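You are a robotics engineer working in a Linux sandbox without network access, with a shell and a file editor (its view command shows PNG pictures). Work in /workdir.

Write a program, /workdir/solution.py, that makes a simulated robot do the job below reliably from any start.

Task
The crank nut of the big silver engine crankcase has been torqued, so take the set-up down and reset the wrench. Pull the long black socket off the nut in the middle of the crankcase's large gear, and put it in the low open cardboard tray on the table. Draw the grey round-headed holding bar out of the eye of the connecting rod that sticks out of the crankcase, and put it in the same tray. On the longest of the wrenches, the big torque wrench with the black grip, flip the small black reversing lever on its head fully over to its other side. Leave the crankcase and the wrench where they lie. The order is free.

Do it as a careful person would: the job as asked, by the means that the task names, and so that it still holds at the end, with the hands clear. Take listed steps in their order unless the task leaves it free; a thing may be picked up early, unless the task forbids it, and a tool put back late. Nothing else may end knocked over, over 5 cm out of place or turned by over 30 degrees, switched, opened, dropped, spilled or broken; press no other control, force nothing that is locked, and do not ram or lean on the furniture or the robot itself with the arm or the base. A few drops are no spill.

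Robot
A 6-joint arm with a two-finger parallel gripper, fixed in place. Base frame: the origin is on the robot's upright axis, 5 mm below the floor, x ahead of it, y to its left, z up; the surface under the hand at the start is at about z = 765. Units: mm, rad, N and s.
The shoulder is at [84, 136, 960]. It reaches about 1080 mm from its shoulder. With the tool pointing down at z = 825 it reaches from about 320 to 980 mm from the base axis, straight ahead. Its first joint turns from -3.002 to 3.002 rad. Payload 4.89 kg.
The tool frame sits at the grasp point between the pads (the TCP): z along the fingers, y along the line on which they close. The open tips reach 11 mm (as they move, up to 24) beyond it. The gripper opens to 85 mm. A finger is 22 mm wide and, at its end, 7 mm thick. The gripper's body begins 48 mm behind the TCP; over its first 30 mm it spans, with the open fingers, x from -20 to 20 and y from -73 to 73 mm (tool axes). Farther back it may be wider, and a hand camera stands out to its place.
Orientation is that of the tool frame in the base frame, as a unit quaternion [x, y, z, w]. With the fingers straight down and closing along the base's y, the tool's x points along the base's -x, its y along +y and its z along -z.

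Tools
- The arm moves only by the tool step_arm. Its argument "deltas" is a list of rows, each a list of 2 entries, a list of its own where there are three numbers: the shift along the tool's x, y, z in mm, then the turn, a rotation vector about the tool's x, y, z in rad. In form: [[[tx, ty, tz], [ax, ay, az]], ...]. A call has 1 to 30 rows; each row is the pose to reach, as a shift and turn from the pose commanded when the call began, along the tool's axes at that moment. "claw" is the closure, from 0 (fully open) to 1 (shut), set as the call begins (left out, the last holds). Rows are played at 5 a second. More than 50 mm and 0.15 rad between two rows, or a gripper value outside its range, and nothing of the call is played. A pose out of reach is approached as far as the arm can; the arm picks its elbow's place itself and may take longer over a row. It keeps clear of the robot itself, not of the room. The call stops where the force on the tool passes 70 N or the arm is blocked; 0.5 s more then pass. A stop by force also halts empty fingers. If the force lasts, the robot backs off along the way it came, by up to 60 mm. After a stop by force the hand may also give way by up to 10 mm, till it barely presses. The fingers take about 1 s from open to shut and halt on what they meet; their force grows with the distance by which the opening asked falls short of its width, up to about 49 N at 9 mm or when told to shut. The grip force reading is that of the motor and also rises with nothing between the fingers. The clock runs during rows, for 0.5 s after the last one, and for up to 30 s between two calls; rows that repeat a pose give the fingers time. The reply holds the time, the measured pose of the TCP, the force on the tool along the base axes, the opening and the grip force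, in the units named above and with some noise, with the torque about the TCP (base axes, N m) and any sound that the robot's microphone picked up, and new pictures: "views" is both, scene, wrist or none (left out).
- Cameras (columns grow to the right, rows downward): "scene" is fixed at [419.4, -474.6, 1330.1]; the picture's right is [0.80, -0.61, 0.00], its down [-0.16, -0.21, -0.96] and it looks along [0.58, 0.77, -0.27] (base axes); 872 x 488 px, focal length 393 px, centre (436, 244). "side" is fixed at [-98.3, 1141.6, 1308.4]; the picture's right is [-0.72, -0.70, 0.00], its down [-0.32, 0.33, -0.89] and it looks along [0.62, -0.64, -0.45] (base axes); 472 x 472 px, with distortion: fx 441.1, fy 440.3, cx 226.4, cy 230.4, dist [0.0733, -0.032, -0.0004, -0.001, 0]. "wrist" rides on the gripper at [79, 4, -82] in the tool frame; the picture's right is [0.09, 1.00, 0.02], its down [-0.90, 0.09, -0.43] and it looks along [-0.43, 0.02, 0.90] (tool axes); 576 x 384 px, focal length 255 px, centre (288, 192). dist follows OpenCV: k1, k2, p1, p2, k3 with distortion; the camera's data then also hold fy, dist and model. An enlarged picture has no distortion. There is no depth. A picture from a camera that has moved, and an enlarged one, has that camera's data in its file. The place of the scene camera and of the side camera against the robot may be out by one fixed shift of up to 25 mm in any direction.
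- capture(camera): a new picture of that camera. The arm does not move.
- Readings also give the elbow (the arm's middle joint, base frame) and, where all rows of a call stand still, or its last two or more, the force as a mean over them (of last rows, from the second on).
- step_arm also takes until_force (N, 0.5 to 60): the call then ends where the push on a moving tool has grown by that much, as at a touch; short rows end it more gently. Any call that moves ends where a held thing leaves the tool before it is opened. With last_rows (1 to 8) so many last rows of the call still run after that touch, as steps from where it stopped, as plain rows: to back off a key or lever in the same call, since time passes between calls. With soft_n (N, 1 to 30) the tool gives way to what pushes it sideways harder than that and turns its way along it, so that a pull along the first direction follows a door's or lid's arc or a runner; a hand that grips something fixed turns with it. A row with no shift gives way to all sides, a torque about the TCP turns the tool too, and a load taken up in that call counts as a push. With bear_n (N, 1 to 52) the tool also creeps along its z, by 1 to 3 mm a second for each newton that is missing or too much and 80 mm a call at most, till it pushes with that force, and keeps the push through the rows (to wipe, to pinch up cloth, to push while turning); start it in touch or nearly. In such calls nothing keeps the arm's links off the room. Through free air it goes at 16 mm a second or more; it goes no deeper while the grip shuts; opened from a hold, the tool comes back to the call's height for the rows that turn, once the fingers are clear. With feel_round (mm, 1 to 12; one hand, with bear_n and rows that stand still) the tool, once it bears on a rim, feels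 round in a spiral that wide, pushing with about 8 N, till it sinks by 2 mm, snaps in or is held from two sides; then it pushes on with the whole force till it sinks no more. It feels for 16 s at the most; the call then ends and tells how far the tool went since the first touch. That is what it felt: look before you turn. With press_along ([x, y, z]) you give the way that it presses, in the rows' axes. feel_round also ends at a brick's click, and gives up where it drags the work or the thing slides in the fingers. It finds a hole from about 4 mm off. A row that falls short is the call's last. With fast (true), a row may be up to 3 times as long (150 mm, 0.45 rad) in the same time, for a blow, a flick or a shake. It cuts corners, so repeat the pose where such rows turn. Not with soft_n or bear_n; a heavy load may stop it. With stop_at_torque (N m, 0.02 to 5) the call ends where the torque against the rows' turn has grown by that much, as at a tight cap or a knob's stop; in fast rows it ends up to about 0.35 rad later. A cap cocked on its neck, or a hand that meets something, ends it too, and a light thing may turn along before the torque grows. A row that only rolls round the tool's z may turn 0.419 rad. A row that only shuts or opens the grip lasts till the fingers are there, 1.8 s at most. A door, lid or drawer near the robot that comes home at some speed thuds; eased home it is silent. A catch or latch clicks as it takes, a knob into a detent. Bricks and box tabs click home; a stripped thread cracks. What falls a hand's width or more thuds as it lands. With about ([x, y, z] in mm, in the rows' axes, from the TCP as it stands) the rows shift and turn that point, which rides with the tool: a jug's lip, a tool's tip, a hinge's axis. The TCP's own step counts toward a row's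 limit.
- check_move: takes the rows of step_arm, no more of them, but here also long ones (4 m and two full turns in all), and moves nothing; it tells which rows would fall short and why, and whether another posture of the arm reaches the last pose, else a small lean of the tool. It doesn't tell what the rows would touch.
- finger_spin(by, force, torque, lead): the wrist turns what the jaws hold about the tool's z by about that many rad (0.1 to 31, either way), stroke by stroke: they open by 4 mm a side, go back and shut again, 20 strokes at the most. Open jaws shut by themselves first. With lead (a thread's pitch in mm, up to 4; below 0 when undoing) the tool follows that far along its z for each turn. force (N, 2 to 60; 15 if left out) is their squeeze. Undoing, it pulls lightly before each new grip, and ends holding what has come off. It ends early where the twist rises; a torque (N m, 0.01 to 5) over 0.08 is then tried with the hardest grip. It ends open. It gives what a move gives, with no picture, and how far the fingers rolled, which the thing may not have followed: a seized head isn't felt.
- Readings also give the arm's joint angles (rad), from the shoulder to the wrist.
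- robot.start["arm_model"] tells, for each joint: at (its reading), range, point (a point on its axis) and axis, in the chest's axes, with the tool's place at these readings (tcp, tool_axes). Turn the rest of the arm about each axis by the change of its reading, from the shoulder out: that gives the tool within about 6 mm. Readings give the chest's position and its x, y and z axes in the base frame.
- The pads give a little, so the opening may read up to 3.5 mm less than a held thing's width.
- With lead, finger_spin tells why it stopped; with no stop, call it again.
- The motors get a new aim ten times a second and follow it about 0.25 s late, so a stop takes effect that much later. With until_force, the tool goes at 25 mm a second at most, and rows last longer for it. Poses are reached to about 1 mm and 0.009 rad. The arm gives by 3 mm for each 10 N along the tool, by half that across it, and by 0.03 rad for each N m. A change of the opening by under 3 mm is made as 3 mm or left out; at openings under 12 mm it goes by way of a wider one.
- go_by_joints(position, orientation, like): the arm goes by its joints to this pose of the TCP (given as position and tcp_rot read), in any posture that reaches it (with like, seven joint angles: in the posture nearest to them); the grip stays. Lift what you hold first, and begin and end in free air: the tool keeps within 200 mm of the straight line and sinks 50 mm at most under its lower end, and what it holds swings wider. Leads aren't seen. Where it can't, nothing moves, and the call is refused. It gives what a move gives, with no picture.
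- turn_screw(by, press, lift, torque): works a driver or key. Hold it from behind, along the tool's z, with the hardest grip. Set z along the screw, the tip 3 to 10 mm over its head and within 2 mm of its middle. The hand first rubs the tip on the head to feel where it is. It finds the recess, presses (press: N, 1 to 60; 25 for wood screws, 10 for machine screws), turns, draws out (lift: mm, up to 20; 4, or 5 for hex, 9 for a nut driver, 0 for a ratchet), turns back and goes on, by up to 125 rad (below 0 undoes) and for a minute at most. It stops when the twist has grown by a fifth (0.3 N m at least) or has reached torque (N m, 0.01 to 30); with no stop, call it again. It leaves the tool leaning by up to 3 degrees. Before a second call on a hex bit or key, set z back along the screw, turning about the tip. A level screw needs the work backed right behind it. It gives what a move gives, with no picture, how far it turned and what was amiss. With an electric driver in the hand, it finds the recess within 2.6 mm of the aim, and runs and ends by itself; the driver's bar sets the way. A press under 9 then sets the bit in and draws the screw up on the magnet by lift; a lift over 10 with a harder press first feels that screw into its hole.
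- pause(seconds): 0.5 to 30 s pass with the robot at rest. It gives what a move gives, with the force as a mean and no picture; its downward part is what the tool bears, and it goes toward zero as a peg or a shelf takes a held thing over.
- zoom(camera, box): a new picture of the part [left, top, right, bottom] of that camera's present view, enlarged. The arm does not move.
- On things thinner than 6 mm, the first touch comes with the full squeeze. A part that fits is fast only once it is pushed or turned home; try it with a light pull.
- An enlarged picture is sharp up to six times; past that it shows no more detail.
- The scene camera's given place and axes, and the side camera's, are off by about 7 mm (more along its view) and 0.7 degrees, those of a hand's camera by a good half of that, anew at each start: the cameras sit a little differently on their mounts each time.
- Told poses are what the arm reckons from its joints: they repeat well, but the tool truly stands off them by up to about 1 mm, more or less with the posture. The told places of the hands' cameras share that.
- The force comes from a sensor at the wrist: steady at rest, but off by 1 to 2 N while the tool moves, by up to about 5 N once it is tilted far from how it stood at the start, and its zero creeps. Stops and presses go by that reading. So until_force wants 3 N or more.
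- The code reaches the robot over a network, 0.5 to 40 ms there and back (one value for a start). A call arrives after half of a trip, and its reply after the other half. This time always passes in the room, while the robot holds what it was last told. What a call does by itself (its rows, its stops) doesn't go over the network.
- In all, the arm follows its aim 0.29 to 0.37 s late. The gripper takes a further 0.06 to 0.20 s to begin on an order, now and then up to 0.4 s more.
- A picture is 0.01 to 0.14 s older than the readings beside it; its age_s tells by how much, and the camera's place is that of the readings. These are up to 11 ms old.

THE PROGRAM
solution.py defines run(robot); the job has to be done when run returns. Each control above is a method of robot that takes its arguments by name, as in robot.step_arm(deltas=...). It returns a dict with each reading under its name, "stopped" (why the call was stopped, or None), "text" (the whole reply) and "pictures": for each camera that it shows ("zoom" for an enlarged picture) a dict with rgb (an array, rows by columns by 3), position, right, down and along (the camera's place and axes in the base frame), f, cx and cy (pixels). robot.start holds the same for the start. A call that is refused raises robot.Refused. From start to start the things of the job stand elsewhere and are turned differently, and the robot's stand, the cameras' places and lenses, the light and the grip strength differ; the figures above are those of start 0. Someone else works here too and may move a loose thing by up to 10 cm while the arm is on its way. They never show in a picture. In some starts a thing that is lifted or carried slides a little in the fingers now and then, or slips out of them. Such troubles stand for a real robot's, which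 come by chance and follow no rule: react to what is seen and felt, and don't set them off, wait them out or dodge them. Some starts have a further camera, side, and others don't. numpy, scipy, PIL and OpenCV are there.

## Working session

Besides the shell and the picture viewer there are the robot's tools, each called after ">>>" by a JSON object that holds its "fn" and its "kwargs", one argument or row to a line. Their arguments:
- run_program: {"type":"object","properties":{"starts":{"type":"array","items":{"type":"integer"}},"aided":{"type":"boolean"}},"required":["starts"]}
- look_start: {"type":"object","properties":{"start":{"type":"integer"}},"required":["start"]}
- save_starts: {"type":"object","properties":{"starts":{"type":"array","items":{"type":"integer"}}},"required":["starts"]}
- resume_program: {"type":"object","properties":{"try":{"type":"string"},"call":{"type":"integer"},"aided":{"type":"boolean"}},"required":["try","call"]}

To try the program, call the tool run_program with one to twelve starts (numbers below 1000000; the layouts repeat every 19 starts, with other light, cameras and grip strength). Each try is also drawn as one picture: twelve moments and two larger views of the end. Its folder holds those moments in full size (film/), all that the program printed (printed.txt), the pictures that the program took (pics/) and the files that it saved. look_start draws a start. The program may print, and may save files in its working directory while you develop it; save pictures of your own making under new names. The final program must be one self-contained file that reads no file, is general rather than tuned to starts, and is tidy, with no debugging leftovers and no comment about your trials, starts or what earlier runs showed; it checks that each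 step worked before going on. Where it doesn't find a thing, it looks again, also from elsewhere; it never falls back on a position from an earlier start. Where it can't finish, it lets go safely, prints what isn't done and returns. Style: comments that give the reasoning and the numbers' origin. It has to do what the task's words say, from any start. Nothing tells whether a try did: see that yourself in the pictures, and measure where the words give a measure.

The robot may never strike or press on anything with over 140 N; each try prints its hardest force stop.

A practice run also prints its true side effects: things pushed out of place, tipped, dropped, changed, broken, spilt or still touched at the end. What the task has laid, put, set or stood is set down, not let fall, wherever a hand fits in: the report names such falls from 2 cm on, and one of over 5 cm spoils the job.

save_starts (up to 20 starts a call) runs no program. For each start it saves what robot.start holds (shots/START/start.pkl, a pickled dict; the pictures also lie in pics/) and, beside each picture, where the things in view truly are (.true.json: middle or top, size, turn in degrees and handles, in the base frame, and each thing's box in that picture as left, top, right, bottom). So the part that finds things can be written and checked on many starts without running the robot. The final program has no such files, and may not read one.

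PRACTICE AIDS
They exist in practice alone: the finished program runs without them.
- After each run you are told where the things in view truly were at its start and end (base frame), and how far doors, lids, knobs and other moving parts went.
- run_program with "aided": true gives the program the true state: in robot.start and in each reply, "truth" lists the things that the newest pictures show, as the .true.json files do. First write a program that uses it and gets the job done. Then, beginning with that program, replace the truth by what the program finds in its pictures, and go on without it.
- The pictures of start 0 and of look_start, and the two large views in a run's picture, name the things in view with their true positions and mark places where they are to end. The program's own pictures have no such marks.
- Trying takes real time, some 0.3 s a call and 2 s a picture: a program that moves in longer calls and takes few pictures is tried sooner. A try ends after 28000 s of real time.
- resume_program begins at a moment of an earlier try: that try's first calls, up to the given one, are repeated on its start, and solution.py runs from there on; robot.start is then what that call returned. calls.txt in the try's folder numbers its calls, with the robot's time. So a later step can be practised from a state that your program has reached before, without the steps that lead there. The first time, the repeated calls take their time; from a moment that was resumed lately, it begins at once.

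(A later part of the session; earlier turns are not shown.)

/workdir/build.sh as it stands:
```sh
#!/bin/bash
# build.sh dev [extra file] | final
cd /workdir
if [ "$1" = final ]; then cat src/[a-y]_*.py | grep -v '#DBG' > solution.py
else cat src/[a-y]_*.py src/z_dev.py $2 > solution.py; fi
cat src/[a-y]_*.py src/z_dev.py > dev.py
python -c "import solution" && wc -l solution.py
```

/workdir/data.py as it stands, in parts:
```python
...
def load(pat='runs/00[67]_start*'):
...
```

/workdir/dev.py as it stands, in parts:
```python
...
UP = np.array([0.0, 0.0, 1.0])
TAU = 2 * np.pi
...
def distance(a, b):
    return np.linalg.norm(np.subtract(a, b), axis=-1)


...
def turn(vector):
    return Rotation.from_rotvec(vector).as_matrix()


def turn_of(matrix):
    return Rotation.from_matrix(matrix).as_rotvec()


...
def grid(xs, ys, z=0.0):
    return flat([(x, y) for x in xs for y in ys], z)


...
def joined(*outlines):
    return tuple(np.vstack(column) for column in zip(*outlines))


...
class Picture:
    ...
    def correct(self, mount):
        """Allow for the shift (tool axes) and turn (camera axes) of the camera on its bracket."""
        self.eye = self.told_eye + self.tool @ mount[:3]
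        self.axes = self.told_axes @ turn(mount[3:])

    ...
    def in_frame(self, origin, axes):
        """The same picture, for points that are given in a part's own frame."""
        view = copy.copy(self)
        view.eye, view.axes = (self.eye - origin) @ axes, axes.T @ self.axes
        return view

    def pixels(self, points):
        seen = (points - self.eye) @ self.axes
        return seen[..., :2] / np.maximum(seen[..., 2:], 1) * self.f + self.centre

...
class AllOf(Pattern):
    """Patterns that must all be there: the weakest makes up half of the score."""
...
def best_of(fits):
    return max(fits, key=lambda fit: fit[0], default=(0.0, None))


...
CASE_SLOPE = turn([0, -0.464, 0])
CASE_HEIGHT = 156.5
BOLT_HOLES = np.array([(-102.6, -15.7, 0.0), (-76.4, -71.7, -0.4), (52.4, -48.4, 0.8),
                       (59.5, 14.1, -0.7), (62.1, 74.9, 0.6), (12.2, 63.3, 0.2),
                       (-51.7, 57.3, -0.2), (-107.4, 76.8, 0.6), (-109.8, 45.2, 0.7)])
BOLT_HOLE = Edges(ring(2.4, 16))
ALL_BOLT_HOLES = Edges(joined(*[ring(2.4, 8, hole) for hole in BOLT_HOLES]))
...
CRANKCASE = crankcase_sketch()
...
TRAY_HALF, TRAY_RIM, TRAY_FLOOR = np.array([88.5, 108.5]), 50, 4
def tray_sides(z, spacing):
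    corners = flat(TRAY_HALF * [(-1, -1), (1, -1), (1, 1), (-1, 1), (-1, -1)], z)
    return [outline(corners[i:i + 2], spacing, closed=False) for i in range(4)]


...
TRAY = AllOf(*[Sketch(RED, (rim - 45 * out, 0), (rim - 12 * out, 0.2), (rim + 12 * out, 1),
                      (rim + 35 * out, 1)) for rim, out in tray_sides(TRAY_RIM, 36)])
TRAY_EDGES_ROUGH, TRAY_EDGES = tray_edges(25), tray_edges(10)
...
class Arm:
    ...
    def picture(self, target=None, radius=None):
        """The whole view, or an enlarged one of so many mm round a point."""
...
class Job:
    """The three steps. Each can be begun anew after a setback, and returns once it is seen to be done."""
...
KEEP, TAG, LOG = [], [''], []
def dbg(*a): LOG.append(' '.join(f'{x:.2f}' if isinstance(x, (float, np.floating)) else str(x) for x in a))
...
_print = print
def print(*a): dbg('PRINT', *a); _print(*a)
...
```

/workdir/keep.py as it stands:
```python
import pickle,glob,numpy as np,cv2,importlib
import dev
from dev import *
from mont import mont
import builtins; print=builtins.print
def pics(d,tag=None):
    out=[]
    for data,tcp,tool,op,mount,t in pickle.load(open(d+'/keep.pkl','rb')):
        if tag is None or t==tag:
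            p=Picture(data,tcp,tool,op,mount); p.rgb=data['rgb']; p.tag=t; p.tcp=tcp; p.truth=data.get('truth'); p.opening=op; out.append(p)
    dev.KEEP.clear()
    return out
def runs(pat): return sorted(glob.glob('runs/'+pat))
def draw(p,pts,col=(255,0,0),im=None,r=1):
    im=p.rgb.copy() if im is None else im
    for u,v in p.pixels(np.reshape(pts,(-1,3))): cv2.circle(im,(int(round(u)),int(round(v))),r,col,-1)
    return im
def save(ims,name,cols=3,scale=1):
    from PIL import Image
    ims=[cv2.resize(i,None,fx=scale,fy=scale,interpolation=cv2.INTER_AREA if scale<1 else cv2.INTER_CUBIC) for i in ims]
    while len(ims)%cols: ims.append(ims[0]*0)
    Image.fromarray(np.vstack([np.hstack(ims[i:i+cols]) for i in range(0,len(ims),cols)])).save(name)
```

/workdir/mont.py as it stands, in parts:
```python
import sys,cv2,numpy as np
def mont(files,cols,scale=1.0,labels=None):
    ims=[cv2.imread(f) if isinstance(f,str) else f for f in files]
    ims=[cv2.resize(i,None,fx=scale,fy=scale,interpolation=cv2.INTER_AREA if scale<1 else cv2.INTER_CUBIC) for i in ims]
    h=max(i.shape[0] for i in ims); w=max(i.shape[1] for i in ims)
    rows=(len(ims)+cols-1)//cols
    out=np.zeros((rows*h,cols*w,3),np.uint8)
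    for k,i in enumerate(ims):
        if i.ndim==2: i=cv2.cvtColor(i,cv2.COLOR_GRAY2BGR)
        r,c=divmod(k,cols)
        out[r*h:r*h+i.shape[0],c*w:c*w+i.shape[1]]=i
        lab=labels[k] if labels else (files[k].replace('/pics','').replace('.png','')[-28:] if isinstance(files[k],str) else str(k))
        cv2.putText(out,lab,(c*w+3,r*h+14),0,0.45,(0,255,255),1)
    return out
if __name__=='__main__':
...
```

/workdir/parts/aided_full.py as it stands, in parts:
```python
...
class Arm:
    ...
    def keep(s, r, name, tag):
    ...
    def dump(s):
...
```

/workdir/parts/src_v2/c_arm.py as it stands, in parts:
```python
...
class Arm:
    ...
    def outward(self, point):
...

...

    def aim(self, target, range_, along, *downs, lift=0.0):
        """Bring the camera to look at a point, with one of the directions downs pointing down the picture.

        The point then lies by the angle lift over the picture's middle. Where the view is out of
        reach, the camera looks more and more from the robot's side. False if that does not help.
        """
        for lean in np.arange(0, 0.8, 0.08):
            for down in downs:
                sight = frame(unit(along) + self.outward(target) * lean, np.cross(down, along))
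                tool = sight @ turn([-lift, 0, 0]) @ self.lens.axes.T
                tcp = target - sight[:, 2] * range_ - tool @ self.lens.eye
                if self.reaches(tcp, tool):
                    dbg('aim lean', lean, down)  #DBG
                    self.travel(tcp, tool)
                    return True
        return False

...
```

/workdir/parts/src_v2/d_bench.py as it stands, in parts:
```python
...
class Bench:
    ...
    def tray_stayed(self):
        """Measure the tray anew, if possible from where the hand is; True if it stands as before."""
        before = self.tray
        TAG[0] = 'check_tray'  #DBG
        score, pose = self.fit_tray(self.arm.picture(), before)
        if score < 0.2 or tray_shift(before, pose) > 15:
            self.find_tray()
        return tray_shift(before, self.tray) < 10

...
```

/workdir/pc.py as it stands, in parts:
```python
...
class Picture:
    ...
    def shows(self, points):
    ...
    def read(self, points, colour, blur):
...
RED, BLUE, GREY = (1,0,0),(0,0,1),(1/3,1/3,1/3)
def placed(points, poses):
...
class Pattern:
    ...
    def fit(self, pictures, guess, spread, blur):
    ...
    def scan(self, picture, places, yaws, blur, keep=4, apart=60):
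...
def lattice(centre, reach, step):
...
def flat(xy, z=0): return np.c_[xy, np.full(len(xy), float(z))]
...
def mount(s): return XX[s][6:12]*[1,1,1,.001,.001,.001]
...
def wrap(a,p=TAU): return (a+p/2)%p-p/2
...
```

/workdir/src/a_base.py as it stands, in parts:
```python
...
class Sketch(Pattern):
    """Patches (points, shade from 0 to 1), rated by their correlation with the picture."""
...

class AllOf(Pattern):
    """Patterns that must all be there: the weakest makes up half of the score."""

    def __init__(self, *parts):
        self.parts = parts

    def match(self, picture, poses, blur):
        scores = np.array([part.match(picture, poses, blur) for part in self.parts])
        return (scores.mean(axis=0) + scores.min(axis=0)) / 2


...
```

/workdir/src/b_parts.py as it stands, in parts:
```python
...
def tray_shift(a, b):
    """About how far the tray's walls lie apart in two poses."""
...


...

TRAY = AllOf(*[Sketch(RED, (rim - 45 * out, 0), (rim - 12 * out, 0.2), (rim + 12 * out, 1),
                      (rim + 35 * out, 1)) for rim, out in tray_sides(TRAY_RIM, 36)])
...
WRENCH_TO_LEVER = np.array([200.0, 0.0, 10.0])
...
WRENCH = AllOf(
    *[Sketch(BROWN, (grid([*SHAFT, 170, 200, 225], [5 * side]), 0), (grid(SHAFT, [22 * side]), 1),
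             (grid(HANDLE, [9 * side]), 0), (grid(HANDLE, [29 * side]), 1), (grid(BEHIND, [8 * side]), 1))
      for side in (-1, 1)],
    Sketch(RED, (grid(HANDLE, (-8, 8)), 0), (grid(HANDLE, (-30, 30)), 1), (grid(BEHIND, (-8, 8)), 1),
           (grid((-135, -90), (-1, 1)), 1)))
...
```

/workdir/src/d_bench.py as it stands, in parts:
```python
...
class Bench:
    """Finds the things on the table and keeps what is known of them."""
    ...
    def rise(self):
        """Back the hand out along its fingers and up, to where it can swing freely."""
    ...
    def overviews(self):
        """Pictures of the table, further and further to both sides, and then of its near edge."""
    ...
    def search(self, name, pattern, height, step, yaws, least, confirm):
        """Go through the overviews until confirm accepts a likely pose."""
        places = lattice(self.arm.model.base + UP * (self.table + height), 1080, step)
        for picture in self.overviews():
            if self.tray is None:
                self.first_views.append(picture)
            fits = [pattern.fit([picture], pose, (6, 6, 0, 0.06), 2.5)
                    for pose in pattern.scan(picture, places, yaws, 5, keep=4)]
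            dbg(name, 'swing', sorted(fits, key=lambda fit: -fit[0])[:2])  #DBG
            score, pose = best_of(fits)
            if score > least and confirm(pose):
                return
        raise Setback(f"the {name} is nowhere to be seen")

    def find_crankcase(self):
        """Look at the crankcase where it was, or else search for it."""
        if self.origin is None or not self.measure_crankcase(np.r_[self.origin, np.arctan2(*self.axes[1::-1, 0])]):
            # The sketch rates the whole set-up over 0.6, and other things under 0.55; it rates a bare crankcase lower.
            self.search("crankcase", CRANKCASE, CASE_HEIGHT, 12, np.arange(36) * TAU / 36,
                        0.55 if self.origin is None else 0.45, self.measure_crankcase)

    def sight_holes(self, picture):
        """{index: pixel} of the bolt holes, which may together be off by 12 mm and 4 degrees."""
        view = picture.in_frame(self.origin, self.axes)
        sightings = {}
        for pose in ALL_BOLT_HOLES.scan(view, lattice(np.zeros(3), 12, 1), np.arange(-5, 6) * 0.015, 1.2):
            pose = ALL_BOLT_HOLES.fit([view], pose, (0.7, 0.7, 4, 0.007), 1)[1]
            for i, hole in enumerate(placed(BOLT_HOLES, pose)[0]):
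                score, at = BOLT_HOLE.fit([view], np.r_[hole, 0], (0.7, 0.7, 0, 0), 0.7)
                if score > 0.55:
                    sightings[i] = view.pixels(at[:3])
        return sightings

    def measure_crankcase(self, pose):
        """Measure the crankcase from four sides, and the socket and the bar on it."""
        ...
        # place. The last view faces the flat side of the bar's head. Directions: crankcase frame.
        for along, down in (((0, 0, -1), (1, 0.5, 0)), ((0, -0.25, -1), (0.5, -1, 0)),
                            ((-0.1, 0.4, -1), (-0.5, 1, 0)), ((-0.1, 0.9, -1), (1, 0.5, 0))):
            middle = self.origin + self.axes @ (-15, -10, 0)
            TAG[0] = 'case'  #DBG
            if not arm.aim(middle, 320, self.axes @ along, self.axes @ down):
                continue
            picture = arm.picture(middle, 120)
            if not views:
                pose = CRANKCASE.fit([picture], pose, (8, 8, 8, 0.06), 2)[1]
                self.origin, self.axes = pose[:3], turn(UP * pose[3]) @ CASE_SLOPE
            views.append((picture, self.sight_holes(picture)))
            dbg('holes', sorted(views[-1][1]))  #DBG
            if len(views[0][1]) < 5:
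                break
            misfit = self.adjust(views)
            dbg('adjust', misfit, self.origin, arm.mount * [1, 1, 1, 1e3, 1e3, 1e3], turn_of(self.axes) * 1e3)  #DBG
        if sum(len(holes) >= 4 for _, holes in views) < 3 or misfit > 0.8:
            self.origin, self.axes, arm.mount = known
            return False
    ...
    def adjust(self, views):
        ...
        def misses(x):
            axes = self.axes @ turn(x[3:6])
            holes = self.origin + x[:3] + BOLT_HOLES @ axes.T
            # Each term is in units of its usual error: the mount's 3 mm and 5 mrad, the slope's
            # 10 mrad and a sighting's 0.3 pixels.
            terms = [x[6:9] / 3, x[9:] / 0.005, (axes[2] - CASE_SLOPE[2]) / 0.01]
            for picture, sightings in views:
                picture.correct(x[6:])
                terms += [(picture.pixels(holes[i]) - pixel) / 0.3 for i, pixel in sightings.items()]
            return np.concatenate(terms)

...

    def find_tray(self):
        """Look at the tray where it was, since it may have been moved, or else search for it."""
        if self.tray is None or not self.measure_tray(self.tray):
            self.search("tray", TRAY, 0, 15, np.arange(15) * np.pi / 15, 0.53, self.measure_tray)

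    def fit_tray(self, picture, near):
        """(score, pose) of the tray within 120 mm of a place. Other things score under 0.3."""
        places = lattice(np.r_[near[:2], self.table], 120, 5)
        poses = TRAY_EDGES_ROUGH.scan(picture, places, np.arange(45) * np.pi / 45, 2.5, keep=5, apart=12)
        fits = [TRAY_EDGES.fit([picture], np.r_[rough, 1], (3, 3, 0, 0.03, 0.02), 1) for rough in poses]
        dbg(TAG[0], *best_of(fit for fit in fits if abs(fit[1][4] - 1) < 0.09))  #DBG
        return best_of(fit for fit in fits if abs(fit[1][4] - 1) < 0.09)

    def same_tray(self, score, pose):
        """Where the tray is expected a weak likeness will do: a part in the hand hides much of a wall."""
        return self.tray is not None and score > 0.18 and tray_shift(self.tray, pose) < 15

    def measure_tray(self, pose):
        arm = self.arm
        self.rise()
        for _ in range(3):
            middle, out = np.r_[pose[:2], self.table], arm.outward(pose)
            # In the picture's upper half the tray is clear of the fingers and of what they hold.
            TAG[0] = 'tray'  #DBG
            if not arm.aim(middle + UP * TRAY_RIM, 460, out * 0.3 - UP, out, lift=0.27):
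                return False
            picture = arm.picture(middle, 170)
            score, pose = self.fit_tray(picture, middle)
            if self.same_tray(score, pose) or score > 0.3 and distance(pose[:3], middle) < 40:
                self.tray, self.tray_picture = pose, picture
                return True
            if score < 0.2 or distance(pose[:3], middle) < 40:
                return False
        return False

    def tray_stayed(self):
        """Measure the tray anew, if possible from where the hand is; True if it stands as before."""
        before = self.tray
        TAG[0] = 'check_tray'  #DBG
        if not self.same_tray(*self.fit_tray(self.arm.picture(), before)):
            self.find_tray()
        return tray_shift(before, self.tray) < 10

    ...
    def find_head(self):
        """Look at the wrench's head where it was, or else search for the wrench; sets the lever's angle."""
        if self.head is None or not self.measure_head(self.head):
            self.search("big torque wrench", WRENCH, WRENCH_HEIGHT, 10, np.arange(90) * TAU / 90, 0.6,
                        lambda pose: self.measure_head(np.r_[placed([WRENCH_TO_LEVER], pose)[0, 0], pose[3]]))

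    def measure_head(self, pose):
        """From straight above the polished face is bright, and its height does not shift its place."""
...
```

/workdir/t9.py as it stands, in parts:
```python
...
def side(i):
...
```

View /workdir/v/a.png

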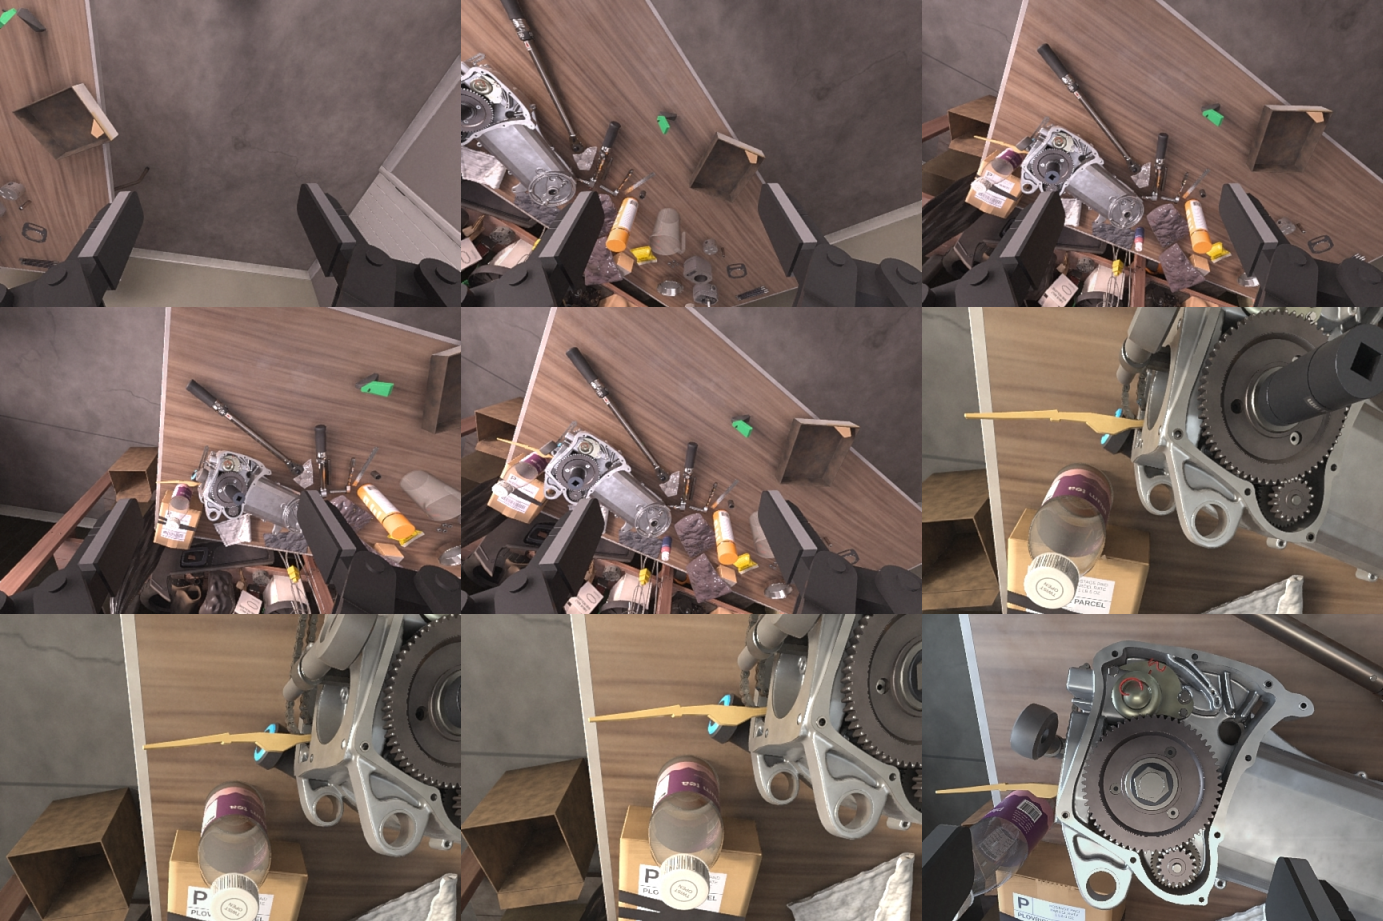

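```bash
cd /workdir && ls runs/015_start128 && cat data.py | head -40 && python - <<'E'
from data import load
D=load(); print(len(D)); s=list(D)[0]; print(list(D), {k:len(v) for k,v in D[s]['by'].items()}, D[s].keys()); print(D[s]['T']['card tray'])
E
ls runs | awk -F_ '{print $1}' | uniq -c | tr '\n' ' '; ls shots | wc -l
```

```text
calls.txt
film
film.png
keep.pkl
log.txt
pics
printed.txt
solution.py
import sys; sys.path.insert(0,'parts')
import pickle,glob,numpy as np,cv2
from arm0 import turn,turn_of,unit,heading,frame,UP
from mont import mont
def true_case(T):
    so=np.array(T['deep socket']['centre']); b=np.array(T['crank holding bar']['centre']); d=so-b
    yaw=np.arctan2(d[1],d[0])-np.arctan2(94.13,-43.11); Y=turn(UP*yaw)
    return (so+b)/2-Y@[.52,-47.18,9.18],yaw
def load(pat='runs/00[67]_start*'):
    from scipy.optimize import least_squares
    m=pickle.load(open('geo.pkl','rb')); out={}
    for d in sorted(glob.glob(pat),key=lambda d:int(d.split('start')[1])):
        D=pickle.load(open(d+'/data.pkl','rb')); T0={}
        for tr in [p['truth'] for p in D['shots'] if p['tag'] in('survey','case')]+[D['start']['truth']]:
            for t in tr or []: T0[t['name']]=t
        O,yaw=true_case(T0)
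        obs={k:np.array(T0[k[0]][k[1]]) for k in m if k[0] in T0 and k[1]!='axis'}
        x=least_squares(lambda p:np.concatenate([turn(UP*p[3])@m[k]+p[:3]-v for k,v in obs.items()]),np.r_[O,yaw]).x
        D['O'],D['yaw'],D['T0']=x[:3],x[3],T0; D['Y']=turn(UP*x[3]); D['G']=D['Y']@turn([0,-np.radians(26.6),0]); D['table']=x[2]-160.3
        D['by']={}
        for p in D['shots']: D['by'].setdefault(p['tag'],[]).append(p)
        out[int(d.split('start')[1])]=D
    return out
19
[1, 2, 3, 4, 5, 6, 7, 8, 9, 10, 11, 12, 13, 14, 15, 16, 17, 18, 19] {'survey': 2, 'case': 4, 'tray': 2, 'tray_wide': 2, 'pre': 1, 'held_socket': 1, 'low': 2, 'bar': 2, 'held_bar': 1, 'done': 1, 'wrench': 1, 'lev': 3, 'lev_near': 1, 'lev_after_near': 1, 'lev_after': 1} dict_keys(['shots', 'T', 'cam_p', 'cam_R', 'start', 'O', 'yaw', 'T0', 'Y', 'G', 'table', 'by'])
{'name': 'card tray', 'top': [454.0, 397.0, 772.0], 'size': [167.0, 206.0], 'yaw': -69.0}
      1 003       1 004       1 005       9 006      10 007       3 008       8 009       8 010       6 011       6 012       6 013       5 014       4 015 31
```

```bash
cd /workdir && cat > traydata.py <<'E'
from t20 import *
from data import load
import pc,time,sys
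DD=load()
TRUE={s%19:np.r_[D['T']['card tray']['top'][:2],np.radians(D['T']['card tray']['yaw'])] for s,D in DD.items()}
CASE={s%19:np.r_[D['O'],D['yaw']] for s,D in DD.items()}
def allpics(first=8):
    """(start, tag, picture, table)"""
    out=[]; done=set()
    for d in runs('0*_start*')[::-1]:
        s=int(d.split('start')[1])
        if int(d[5:8])<first or s in done or not glob.glob(d+'/keep.pkl'): continue
        adj=re.findall(r'^adjust [\d.]+ \[([^\]]*)\]',open(d+'/log.txt').read(),re.M)
        if len(adj)<4: continue
        done.add(s); table=float(adj[3].split()[2])-156.5
        out+=[(s,p.tag,p,table) for p in pics(d)[:45]]
    if first<=8:
      for s,D in DD.items():
        for tag,name in (('survey','overview'),('tray','tray'),('done','tray'),('wrench','overview')):
            for q in D['by'].get(tag,[]):
                p=Picture(q,q['tcp'],q['R'],85,pc.mount(s)); p.rgb=q['rgb']; p.opening=85; out.append((s,name,p,D['table']))
    dev.KEEP.clear()
    return out
def corners_of(s,table):
    t=TRUE[s%19]; return placed(flat(TRAY_HALF*[(-1,-1),(1,-1),(1,1),(-1,1),(0,0)],50),[t[0],t[1],table,t[2]])[0]
def is_true(s,q): t=TRUE[s%19]; return distance(q[:2],t[:2])<30 and abs(wrap(q[3]-t[2],np.pi))<.15
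E
cat > t34.py <<'E'
from traydata import *
class Hollow(Pattern):
    def __init__(s,inside,outside,tol=.2,con=.3): s.i,s.o,s.tol,s.con=inside,outside,tol,con
    def parts(s,p,poses,blur):
        i,o=(p.read(placed(x,poses),RED,blur) for x in (s.i,s.o))
        level=np.median(np.nan_to_num(i),axis=1,keepdims=True)
        return np.nan_to_num(1/(1+((i-level)/s.tol)**2)).mean(1),np.nan_to_num(np.tanh((o-level)/s.con)).mean(1)
    def match(s,p,poses,blur):
        a,b=s.parts(p,poses,blur); return a*b
rim,out=joined(*tray_sides(TRAY_RIM,36))
H=Hollow(grid(np.linspace(-72,72,6),np.linspace(-92,92,7),TRAY_RIM),rim+14*out)
if __name__=='__main__':
    A=[a for a in allpics() if a[1]=='overview']; A=A[int(sys.argv[1])::2]; R=[]; seen=set()
    for s,tag,p,table in A:
        key=(s,tuple(np.round(p.tcp/30)))
        if key in seen: continue
        seen.add(key)
        places=lattice(np.array([60,0,table]),1080,15); vis=p.shows(corners_of(s,table)).mean(); row={'s':s,'vis':vis}
        for n,P in (('old',TRAY),('H',H),('both',AllOf(TRAY,H))):
            F=[P.fit([p],q,(6,6,0,.06),2.5) for q in P.scan(p,places,np.arange(15)*np.pi/15,5,keep=4)]
            row[n]=[(sc,distance(q[:2],TRUE[s%19][:2]),distance(q[:2],CASE[s%19][:2])) for sc,q in F]
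        R.append(row); p.layers.clear()
    pickle.dump(R,open('v/h%s.pkl'%sys.argv[1],'wb'))
E
time (python t34.py 0 & python t34.py 1; wait); cat > t35.py <<'E'
import pickle,numpy as np
np.set_printoptions(precision=2,suppress=True,linewidth=200)
R=pickle.load(open('v/h0.pkl','rb'))+pickle.load(open('v/h1.pkl','rb')); print(len(R))
for n in [k for k in R[0] if k not in('s','vis')]:
    pos=sorted((round(float(max([f[0] for f in r[n] if f[1]<70],default=0)),2),r['s']) for r in R if r['vis']==1)
    neg=sorted(((round(float(max([f[0] for f in r[n] if f[1]>150],default=0)),2),r['s']) for r in R),reverse=True)
    print(n,len(pos),'pos',pos[:8],'med',pos[len(pos)//2],'\n   neg',neg[:8],neg[len(neg)//2])
E
python t35.py
```

```text
bash:  5698 Killed                     python t34.py 1
bash:  5697 Killed                     python t34.py 0

real	5m50.186s
user	0m2.974s
sys	3m22.933s
Traceback (most recent call last):
  File "/workdir/t35.py", line 3, in <module>
    R=pickle.load(open('v/h0.pkl','rb'))+pickle.load(open('v/h1.pkl','rb')); print(len(R))
                  ~~~~^^^^^^^^^^^^^^^^^
FileNotFoundError: [Errno 2] No such file or directory: 'v/h0.pkl'
```

```bash
cd /workdir && free -m | head -2; python - <<'E'
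s=open('traydata.py').read()
s=s.replace("out=[]; done=set()","done=set()").replace("out+=[(s,p.tag,p,table) for p in pics(d)[:45]]","yield from [(s,p.tag,p,table) for p in pics(d)[:45]]").replace("out.append((s,name,p,D['table']))","dev.KEEP.clear(); yield (s,name,p,D['table'])").replace("    dev.KEEP.clear()\n    return out\n","")
open('traydata.py','w').write(s)
s=open('t34.py').read()
s=s.replace("A=[a for a in allpics() if a[1]=='overview']; A=A[int(sys.argv[1])::2]","A=(a for a in allpics() if a[1]=='overview' and a[0]%2==int(sys.argv[1]))")
open('t34.py','w').write(s)
E
export OMP_NUM_THREADS=1; time (timeout 500 python t34.py 0 & timeout 500 python t34.py 1; wait); python t35.py
```

```text
               total        used        free      shared  buff/cache   available
Mem:            3983         274        3785          13          94        3709
192
old 103 pos [(0.49, 108), (0.5, 127), (0.52, 105), (0.53, 105), (0.53, 640001), (0.54, 129), (0.55, 5), (0.55, 127)] med (0.67, 117) 
   neg [(0.61, 5), (0.59, 112), (0.59, 6), (0.57, 129), (0.57, 128), (0.57, 103), (0.56, 311111), (0.56, 200003)] (0.5, 640001)
H 103 pos [(0.44, 103), (0.5, 420007), (0.52, 640001), (0.53, 127), (0.54, 5), (0.54, 114), (0.55, 6), (0.55, 124)] med (0.63, 128) 
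   neg [(0.66, 113), (0.64, 113), (0.62, 110), (0.61, 125), (0.58, 11), (0.57, 129), (0.57, 117), (0.56, 123)] (0.48, 102)
both 103 pos [(0.46, 127), (0.49, 103), (0.5, 533333), (0.51, 103), (0.51, 108), (0.51, 124), (0.51, 420007), (0.52, 640001)] med (0.62, 118) 
   neg [(0.55, 6), (0.54, 200003), (0.53, 103), (0.53, 5), (0.53, 5), (0.52, 200003), (0.52, 125), (0.52, 3)] (0.44, 4)
real	2m11.890s
user	3m16.163s
sys	0m16.305s
```

```bash
cd /workdir && cat > t36.py <<'E'
from traydata import *
# cache: light copies of pictures for tray work
out=[]; seen=set()
for s,tag,p,table in allpics():
    if tag not in('overview','tray','check_tray','fallen','head'): continue
    key=(s,tag,tuple(np.round(p.tcp/30)),round(p.opening/5) if tag!='overview' else 0)
    if key in seen: continue
    seen.add(key); q=copy.copy(p); q.log=None; q.truth=None; q.hidden=np.packbits(p.hidden); out.append((s,tag,q,table))
pickle.dump(out,open('v/traypics.pkl','wb')); print(len(out))
E
cat >> traydata.py <<'E'
def cached():
    for s,tag,q,table in pickle.load(open('v/traypics.pkl','rb')):
        p=copy.copy(q); p.layers={}; p.log=np.log(p.rgb.astype(np.float32)+12); p.hidden=np.unpackbits(p.hidden).reshape(p.rgb.shape[:2])>0
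        yield s,tag,p,table
E
python t36.py; cat > t33.py <<'E'
from traydata import *
ims=[]; seen=set()
for s,tag,p,table in cached():
    c=corners_of(s,table)
    if tag in('overview','tray') and p.shows(c).all() and (s%19,tag) not in seen:
        seen.add((s%19,tag)); uv=p.pixels(c); m=uv.mean(0); r=np.abs(uv-m).max()*1.35
        M=np.array([[90/r,0,90-m[0]*90/r],[0,90/r,90-m[1]*90/r]]); ims.append((tag,cv2.warpAffine(p.rgb,M,(180,180))))
save([i for t,i in sorted(ims,key=lambda x:x[0])],'v/a.png',8)
E
python t33.py
```

```text
495
```

View /workdir/v/a.png

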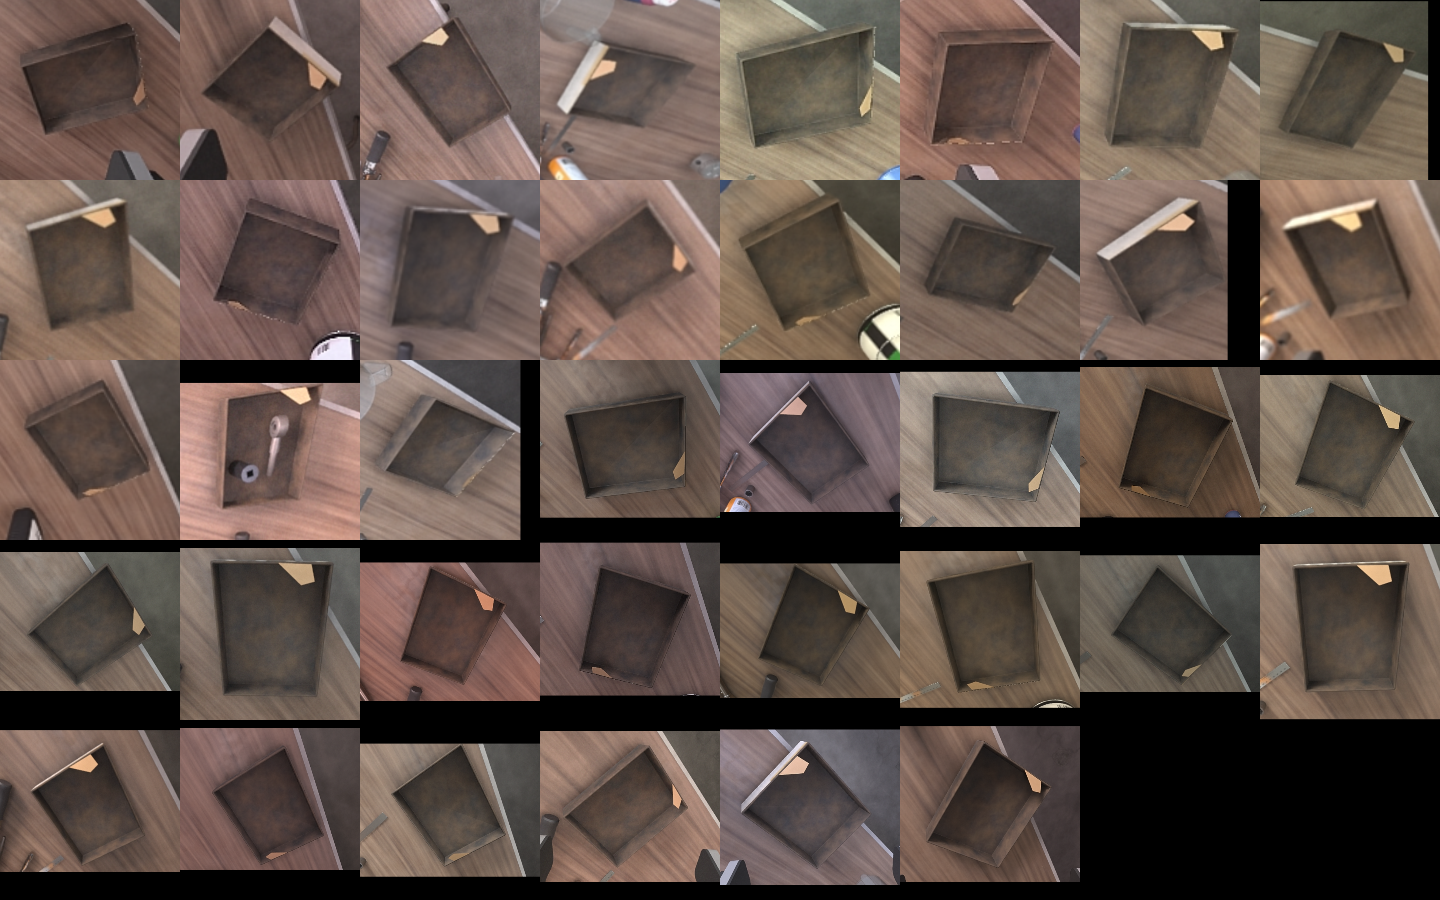

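```bash
cd /workdir && cat > t37.py <<'E'
from t34 import *
B=AllOf(TRAY,H)
def fine(p,near,table,radius):
    places=lattice(np.r_[near[:2],table],radius,5)
    poses=TRAY_EDGES_ROUGH.scan(p,places,np.arange(45)*np.pi/45,2.5,keep=3,apart=12)
    fits=[TRAY_EDGES.fit([p],np.r_[r,1],(3,3,0,.03,.02),1) for r in poses]
    return best_of(f for f in fits if abs(f[1][4]-1)<.09)
R=[]
for i,(s,tag,p,table) in enumerate(cached()):
    if i%2!=int(sys.argv[1]): continue
    vis=p.shows(corners_of(s,table)).mean()
    if tag=='overview':
        C=[B.fit([p],q,(6,6,0,.06),2.5) for q in B.scan(p,lattice(np.array([60,0,table]),1080,15),np.arange(15)*np.pi/15,5,keep=4)]; rad=30
    elif tag in('tray','check_tray'):
        a=p.axes@np.r_[((287.5,191.5)-p.centre)/p.f,1]; c=p.eye+a*(table-p.eye[2])/a[2]
        C=[(0,c if tag=='tray' else TRUE[s%19])]; rad=60
    else: continue
    for s0,q in C:
        e,f=fine(p,q,table,rad)
        if f is None: continue
        a,b=H.parts(p,f,2.5)
        R.append(dict(i=i,s=s,tag=tag,vis=vis,s0=s0,e=e,plain=a[0],light=b[0],sk=TRAY.match(p,f,2.5)[0],d=distance(f[:2],TRUE[s%19][:2]),d0=distance(q[:2],TRUE[s%19][:2]),dc=distance(f[:2],CASE[s%19][:2]),op=p.opening,q=f))
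pickle.dump(R,open('v/h%s.pkl'%sys.argv[1],'wb'))
E
cat > t38.py <<'E'
import pickle,numpy as np
np.set_printoptions(precision=2,suppress=True,linewidth=200)
R=pickle.load(open('v/h0.pkl','rb'))+pickle.load(open('v/h1.pkl','rb'))
FS={'s0':lambda r:r['s0'],'e':lambda r:r['e'],'plain':lambda r:r['plain'],'light':lambda r:r['light'],'sk':lambda r:r['sk'],'H':lambda r:r['plain']*r['light'],'eH':lambda r:np.sqrt(max(0,r['e']*r['plain']*r['light'])),'es0':lambda r:np.sqrt(max(0,r['e']*r['s0']))}
for tag in('overview','tray','check_tray'):
    best={}
    for r in R:
        if r['tag']==tag and r['d']<40 and r['vis']>=.8 and r['e']>best.get(r['i'],{'e':0})['e']: best[r['i']]=r
    pos=list(best.values()); neg=[r for r in R if r['tag']==tag and r['d']>150]
    print(tag,len(pos),len({r['i'] for r in R if r['tag']==tag and r['vis']>=.8}),len(neg),'err',np.percentile([r['d'] for r in pos],[50,90,100]))
    for n,f in FS.items():
        p=np.sort([f(r) for r in pos]); q=np.sort([f(r) for r in neg])[::-1]; q2=np.sort([f(r) for r in neg if r['dc']>280])[::-1]
        print('  %5s'%n,p[:6],'%.2f'%np.median(p),'| neg',q[:5],'far',q2[:4])
E
export OMP_NUM_THREADS=1; time (timeout 560 python t37.py 0 & timeout 560 python t37.py 1; wait); python t38.py
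```

```text
overview 124 124 516 err [ 5.37 11.24 34.63]
     s0 [0.34 0.39 0.43 0.44 0.44 0.45] 0.60 | neg [0.55 0.54 0.53 0.53 0.53] far [0.52 0.51 0.49 0.49]
      e [0.16 0.17 0.23 0.23 0.25 0.26] 0.42 | neg [0.36 0.3  0.27 0.27 0.26] far [0.26 0.25 0.25 0.24]
  plain [0.47 0.49 0.51 0.51 0.54 0.55] 0.73 | neg [0.94 0.91 0.91 0.9  0.88] far [0.94 0.91 0.91 0.9 ]
  light [0.31 0.34 0.37 0.37 0.37 0.38] 0.68 | neg [0.77 0.76 0.76 0.75 0.74] far [0.77 0.76 0.73 0.7 ]
     sk [0.04 0.11 0.13 0.15 0.18 0.2 ] 0.47 | neg [0.5  0.47 0.46 0.44 0.43] far [0.47 0.38 0.36 0.35]
      H [0.21 0.23 0.25 0.28 0.28 0.29] 0.47 | neg [0.58 0.5  0.5  0.47 0.47] far [0.58 0.5  0.5  0.47]
     eH [0.22 0.23 0.24 0.28 0.3  0.3 ] 0.44 | neg [0.36 0.33 0.32 0.31 0.3 ] far [0.36 0.33 0.32 0.29]
    es0 [0.26 0.28 0.33 0.33 0.35 0.35] 0.50 | neg [0.4  0.35 0.35 0.34 0.34] far [0.34 0.34 0.33 0.33]
tray 177 192 15 err [ 2.72  4.91 34.49]
     s0 [0 0 0 0 0 0] 0.00 | neg [0 0 0 0 0] far [0 0 0 0]
      e [0.19 0.22 0.33 0.34 0.37 0.37] 0.53 | neg [0.45 0.39 0.36 0.28 0.21] far [0.45 0.39 0.36 0.21]
  plain [0.45 0.47 0.48 0.5  0.5  0.51] 0.67 | neg [0.92 0.82 0.82 0.82 0.79] far [0.92 0.82 0.82 0.82]
  light [0.38 0.42 0.5  0.54 0.57 0.59] 0.83 | neg [ 0.43  0.38 -0.29 -0.31 -0.32] far [-0.29 -0.32 -0.38 -0.45]
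     sk [0.02 0.14 0.17 0.2  0.21 0.21] 0.54 | neg [ 0.08 -0.04 -0.31 -0.31 -0.4 ] far [-0.31 -0.31 -0.41 -0.5 ]
      H [0.28 0.29 0.29 0.3  0.31 0.33] 0.54 | neg [ 0.27  0.22 -0.19 -0.2  -0.2 ] far [-0.2  -0.23 -0.23 -0.24]
     eH [0.26 0.27 0.32 0.33 0.34 0.37] 0.53 | neg [0.23 0.21 0.   0.   0.  ] far [0. 0. 0. 0.]
    es0 [0. 0. 0. 0. 0. 0.] 0.00 | neg [0. 0. 0. 0. 0.] far [0. 0. 0. 0.]
check_tray 39 40 0 err [ 3.85 26.79 36.72]
     s0 [0 0 0 0 0 0] 0.00 | neg [] far []
      e [0.19 0.22 0.23 0.24 0.24 0.24] 0.29 | neg [] far []
  plain [0.41 0.41 0.41 0.47 0.48 0.49] 0.57 | neg [] far []
  light [0.32 0.33 0.35 0.43 0.47 0.48] 0.62 | neg [] far []
     sk [-0.01  0.01  0.01  0.06  0.09  0.12] 0.29 | neg [] far []
      H [0.16 0.2  0.23 0.24 0.25 0.25] 0.35 | neg [] far []
     eH [0.21 0.24 0.24 0.24 0.26 0.26] 0.33 | neg [] far []
    es0 [0. 0. 0. 0. 0. 0.] 0.00 | neg [] far []
real	3m0.518s
user	5m35.725s
sys	0m11.432s
```

```bash
cd /workdir && cat > t39.py <<'E'
from t20 import *
import time,sys
out=[]; done=set()
for d in runs('0*_start*')[::-1]:
    s=int(d.split('start')[1])
    if int(d[5:8])<8 or s in done or not glob.glob(d+'/keep.pkl'): continue
    done.add(s); L=open(d+'/log.txt').read()
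    adj=re.findall(r'^adjust [\d.]+ \[([^\]]*)\] \[[^\]]*\] \[([^\]]*)\]',L,re.M)
    if len(adj)<4: continue
    O=np.array(adj[3][0].split(),float); A=turn(np.array(adj[3][1].split(),float)/1e3)
    P=pics(d); k=[p.tag for p in P].index('case'); C=[p for p in P if p.tag=='case']
    ov=P[k-1]; ov.correct(np.zeros(6))
    fits=[CRANKCASE.fit([ov],q,(6,6,0,.06),2.5) for q in CRANKCASE.scan(ov,lattice(np.array([60,0,765+CASE_HEIGHT]),1080,12),np.arange(36)*TAU/36,5,keep=4)]
    fits.sort(key=lambda f:-f[0]); sc,q=fits[0]
    pp=[]
    for p in C[:1]+C[4:5]: p=copy.copy(p); p.truth=None; pp.append(p)
    out.append((s,sc,fits[1][0],q,O,A,pp))
pickle.dump(out,open('v/case.pkl','wb'))
E=np.array([np.r_[(q[:3]-O)@A,turn_of(A.T@turn(UP*q[3])@CASE_SLOPE),sc,s2] for s,sc,s2,q,O,A,pp in out]); np.set_printoptions(precision=3)
print(len(E)); print(E.min(0)); print(E.max(0)); print(E.std(0))
E
python t39.py
```

```text
18
[ -8.414 -11.125  -4.95   -0.017  -0.003  -0.034   0.584   0.423]
[ 3.598  3.731 18.09   0.003  0.003  0.019  0.74   0.488]
[3.763 4.184 5.68  0.005 0.002 0.011 0.039 0.018]
```

```bash
cd /workdir && python - <<'E'
d=open('src/d_bench.py').read()
d=d.replace('''        """{index: pixel} of the bolt holes, which may together be off by 12 mm and 4 degrees."""
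        view = picture.in_frame(self.origin, self.axes)
        sightings = {}
        for pose in ALL_BOLT_HOLES.scan(view, lattice(np.zeros(3), 12, 1), np.arange(-5, 6) * 0.015, 1.2):
            pose = ALL_BOLT_HOLES.fit([view], pose, (0.7, 0.7, 4, 0.007), 1)[1]
            for i, hole in enumerate(placed(BOLT_HOLES, pose)[0]):
                score, at = BOLT_HOLE.fit([view], np.r_[hole, 0], (0.7, 0.7, 0, 0), 0.7)
                if score > 0.55:
                    sightings[i] = view.pixels(at[:3])
        return sightings
''','''        """{index: pixel} of the bolt holes, which may together be off by 20 mm and 4 degrees."""
        view = picture.in_frame(self.origin, self.axes)
        shifts = np.vstack([lattice(UP * z, 22, 1.5) for z in range(-20, 21, 8)])
        poses = ALL_BOLT_HOLES.scan(view, shifts, np.arange(-4, 5) * 0.018, 1.2, keep=3, apart=4)
        _, pose = best_of(ALL_BOLT_HOLES.fit([view], rough, (0.7, 0.7, 4, 0.007), 1) for rough in poses)
        pixels = {}
        for i, hole in enumerate(placed(BOLT_HOLES, pose)[0] if poses else []):
            score, at = BOLT_HOLE.fit([view], np.r_[hole, 0], (0.7, 0.7, 0, 0), 0.7)
            if score > 0.55:
                pixels[i] = view.pixels(at[:3])
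        return pixels
''')
d=d.replace('''            if not views:
                pose = CRANKCASE.fit([picture], pose, (8, 8, 8, 0.06), 2)[1]
                self.origin, self.axes = pose[:3], turn(UP * pose[3]) @ CASE_SLOPE
''','')
d=d.replace('''            for picture, sightings in views:
                picture.correct(x[6:])
                terms += [(picture.pixels(holes[i]) - pixel) / 0.3 for i, pixel in sightings.items()]''','''            for picture, pixels in views:
                picture.correct(x[6:])
                terms += [(picture.pixels(holes[i]) - pixel) / 0.3 for i, pixel in pixels.items()]''')
open('src/d_bench.py','w').write(d)
E
./build.sh dev; cat > t40.py <<'E'
from t20 import *
import time
rng=np.random.default_rng(1); B=Bench(None); t=time.time(); n=0
for s,sc,s2,q,O,A,pp in pickle.load(open('v/case.pkl','rb')):
    line=str(s)
    for p in pp:
        line+=' |'
        for k in range(5):
            r=q+rng.uniform(-1,1,4)*[7,7,7,.03]*(k>0)
            B.origin,B.axes=r[:3],turn(UP*r[3])@CASE_SLOPE; line+=' %d'%len(B.sight_holes(p)); n+=1
        B.origin=q[:3]+[60,0,0]; line+=' (%d)'%len(B.sight_holes(p))
    print(line)
print((time.time()-t)/n)
E
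python t40.py
```

```text
1165 solution.py
129 | 9 9 9 9 9 (2) | 9 9 9 9 9 (2)
128 | 9 9 9 9 9 (2) | 9 9 9 9 9 (2)
127 | 9 9 9 9 9 (2) | 9 9 9 9 9 (1)
125 | 9 9 9 9 9 (2) | 9 9 9 9 9 (2)
126 | 9 9 9 9 9 (1) | 9 9 9 9 9 (2)
114 | 9 9 9 9 9 (1) | 9 9 9 9 9 (3)
112 | 9 9 9 9 9 (2) | 9 9 9 9 9 (2)
124 | 9 9 9 9 9 (3) | 9 9 9 9 9 (2)
117 | 9 9 9 9 9 (2) | 9 9 9 9 9 (2)
115 | 9 9 9 9 9 (3) | 9 9 9 9 9 (3)
123 | 9 9 9 9 9 (2)
122 | 9 9 9 9 9 (1)
121 | 9 9 9 9 9 (2)
120 | 9 9 9 9 9 (0)
119 | 9 9 9 9 9 (2)
118 | 9 9 9 9 9 (2)
116 | 9 9 9 9 9 (1) | 9 9 9 9 9 (1)
113 | 9 9 9 9 9 (2) | 9 9 9 9 9 (2)
0.8348688968022664
```

```bash
cd /workdir && python - <<'E'
a=open('src/a_base.py').read()
a=a.replace('''class AllOf(Pattern):''','''class Hollow(Pattern):
    """An area that is plain (to within 20 %) and darker (by 30 %) than most of what lies round it."""

    def __init__(self, inside, outside):
        self.inside, self.outside = inside, outside

    def match(self, picture, poses, blur):
        inside, outside = (picture.read(placed(points, poses), RED, blur) for points in (self.inside, self.outside))
        level = np.median(np.nan_to_num(inside), axis=1, keepdims=True)
        plain, darker = 1 / (1 + ((inside - level) / 0.2) ** 2), np.tanh((outside - level) / 0.3)
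        return np.nan_to_num(plain).mean(axis=1) * np.nan_to_num(darker).mean(axis=1)


class AllOf(Pattern):''')
open('src/a_base.py','w').write(a)
b=open('src/b_parts.py').read()
i=b.index('TRAY = AllOf'); j=b.index('TRAY_EDGES_ROUGH')
b=b[:i]+'''TRAY_HOLLOW = Hollow(grid(np.linspace(-72, 72, 6), np.linspace(-92, 92, 7), TRAY_RIM),
                     np.vstack([rim + 14 * out for rim, out in tray_sides(TRAY_RIM, 36)]))
TRAY_WALLS = AllOf(*[Sketch(RED, (rim - 45 * out, 0), (rim - 12 * out, 0.2), (rim + 12 * out, 1),
                            (rim + 35 * out, 1)) for rim, out in tray_sides(TRAY_RIM, 36)])
TRAY = AllOf(TRAY_WALLS, TRAY_HOLLOW)
'''+b[j:]
open('src/b_parts.py','w').write(b)
c=open('src/c_arm.py').read()
c=c.replace("*downs, lift=0.0):","*downs, lift=0.0, aside=0.0):").replace("turn([-lift, 0, 0])","turn([-lift, aside, 0])")
c=c.replace('''        The point then lies by the angle lift over the picture's middle. Where the view is out of
        reach, the camera looks more and more from the robot's side. False if that does not help.''','''        The point then lies by the angles lift and aside off the picture's middle. Where the view is out
        of reach, the camera looks more and more from the robot's side. False if that does not help.''')
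open('src/c_arm.py','w').write(c)
d=open('src/d_bench.py').read()
d=d.replace('''            score, pose = best_of(fits)
            if score > least and confirm(pose):
                return
''','''            for score, pose in sorted(fits, key=lambda fit: -fit[0]):
                if score > least and confirm(picture, pose):
                    return
''')
d=d.replace("0.55 if self.origin is None else 0.45, self.measure_crankcase)","0.55 if self.origin is None else 0.45, lambda _, pose: self.measure_crankcase(pose))")
d=d.replace("lambda pose: self.measure_head(","lambda _, pose: self.measure_head(")
i=d.index('    def find_tray'); j=d.index('    def tray_stayed')
d=d[:i]+'''    def find_tray(self):
        """Look at the tray where it was, since it may have been moved, or else search for it."""
        def confirm(overview, rough):
            score, pose = self.fit_tray(overview, rough, 30)
            return score > 0.3 and self.measure_tray(pose, 0.4)

        if self.tray is None or not self.measure_tray(self.tray, 0.3):
            self.search("tray", TRAY, 0, 15, np.arange(15) * np.pi / 15, 0.42, confirm)

    def fit_tray(self, picture, near, radius=120):
        """(score, pose) of the tray near a place. From close by it scores over 0.45, other things under 0.3."""
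        places = lattice(np.r_[near[:2], self.table], radius, 5)
        fits = []
        for rough in TRAY_EDGES_ROUGH.scan(picture, places, np.arange(45) * np.pi / 45, 2.5, keep=5, apart=12):
            edges, pose = TRAY_EDGES.fit([picture], np.r_[rough, 1], (3, 3, 0, 0.03, 0.02), 1)
            hollow = TRAY_HOLLOW.match(picture, pose, 2.5)[0]
            if abs(pose[4] - 1) < 0.09 and min(edges, hollow) > 0:
                fits.append((np.sqrt(edges * hollow), pose))
        dbg(TAG[0], *best_of(fits))  #DBG
        return best_of(fits)

    def measure_tray(self, pose, least):
        """Look from above, and once more if the tray turns out to be well off the picture's middle."""
        arm = self.arm
        self.rise()
        for _ in range(3):
            middle, out = np.r_[pose[:2], self.table], arm.outward(pose)
            # High up in the picture the tray is clear of the fingers, and to one side also of what they hold.
            TAG[0] = 'tray'  #DBG
            if not arm.aim(middle + UP * TRAY_RIM, 460, out * 0.3 - UP, out, lift=0.27, aside=0.35 * arm.holding):
                return False
            picture = arm.picture(middle, 190)
            score, pose = self.fit_tray(picture, middle)
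            if score < 0.2:
                return False
            if distance(pose[:3], middle) < 40:
                if score > least:
                    self.tray, self.tray_picture = pose, picture
                return score > least
        return False

'''+d[j:]
d=d.replace('''        if not self.same_tray(*self.fit_tray(self.arm.picture(), before)):
''','''        score, pose = self.fit_tray(self.arm.picture(), before)
        if score < 0.2 or tray_shift(before, pose) > 15:
''')
open('src/d_bench.py','w').write(d)
E
cat > probe.py <<'E'
# perception probe: look closely at every tray / wrench candidate of three overviews
def _run(robot):
    job = Job(robot); b = job.bench; arm = job.arm
    b.find_crankcase(); b.find_tray(); true = b.tray; b.find_head(); head = b.head
    _print('tray', true[:2].round(), 'head', head[:2].round())
    tried, tw = [], []; cands, cw = [], []
    for k, picture in enumerate(b.overviews()):
        if k > 4: break
        for rough in TRAY.scan(picture, lattice(arm.model.base + UP * b.table, 1080, 15), np.arange(15) * np.pi / 15, 5, keep=4):
            s0, rough = TRAY.fit([picture], rough, (6, 6, 0, 0.06), 2.5)
            s, pose = b.fit_tray(picture, rough, 30)
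            if pose is not None and distance(pose[:2], true[:2]) > 250: cands.append((s, s0, pose))
        for rough in WRENCH.scan(picture, lattice(arm.model.base + UP * (b.table + 14), 1080, 10), np.arange(90) * TAU / 90, 5, keep=4):
            s, pose = WRENCH.fit([picture], rough, (6, 6, 0, 0.06), 2.5); q = np.r_[placed([WRENCH_TO_LEVER], pose)[0, 0], pose[3]]
            if distance(q[:2], head[:2]) > 80: cw.append((s, q))
    for s, s0, pose in sorted(cands, key=lambda c: -c[0]):
        if len(tried) < 4 and all(distance(pose[:2], t) > 100 for t in tried):
            tried.append(pose[:2]); dbg('FALSE tray cand', s, s0, pose); b.measure_tray(pose, 9)
    for s, q in sorted(cw, key=lambda c: -c[0]):
        if len(tw) < 2 and all(distance(q[:2], t) > 60 for t in tw):
            tw.append(q[:2]); dbg('FALSE wrench cand', s, q); b.measure_head(q)
    b.rise(); arm.aim(true[:3], 380, -UP, arm.outward(true))
E
./build.sh dev probe.py
```

```text
1210 solution.py
```

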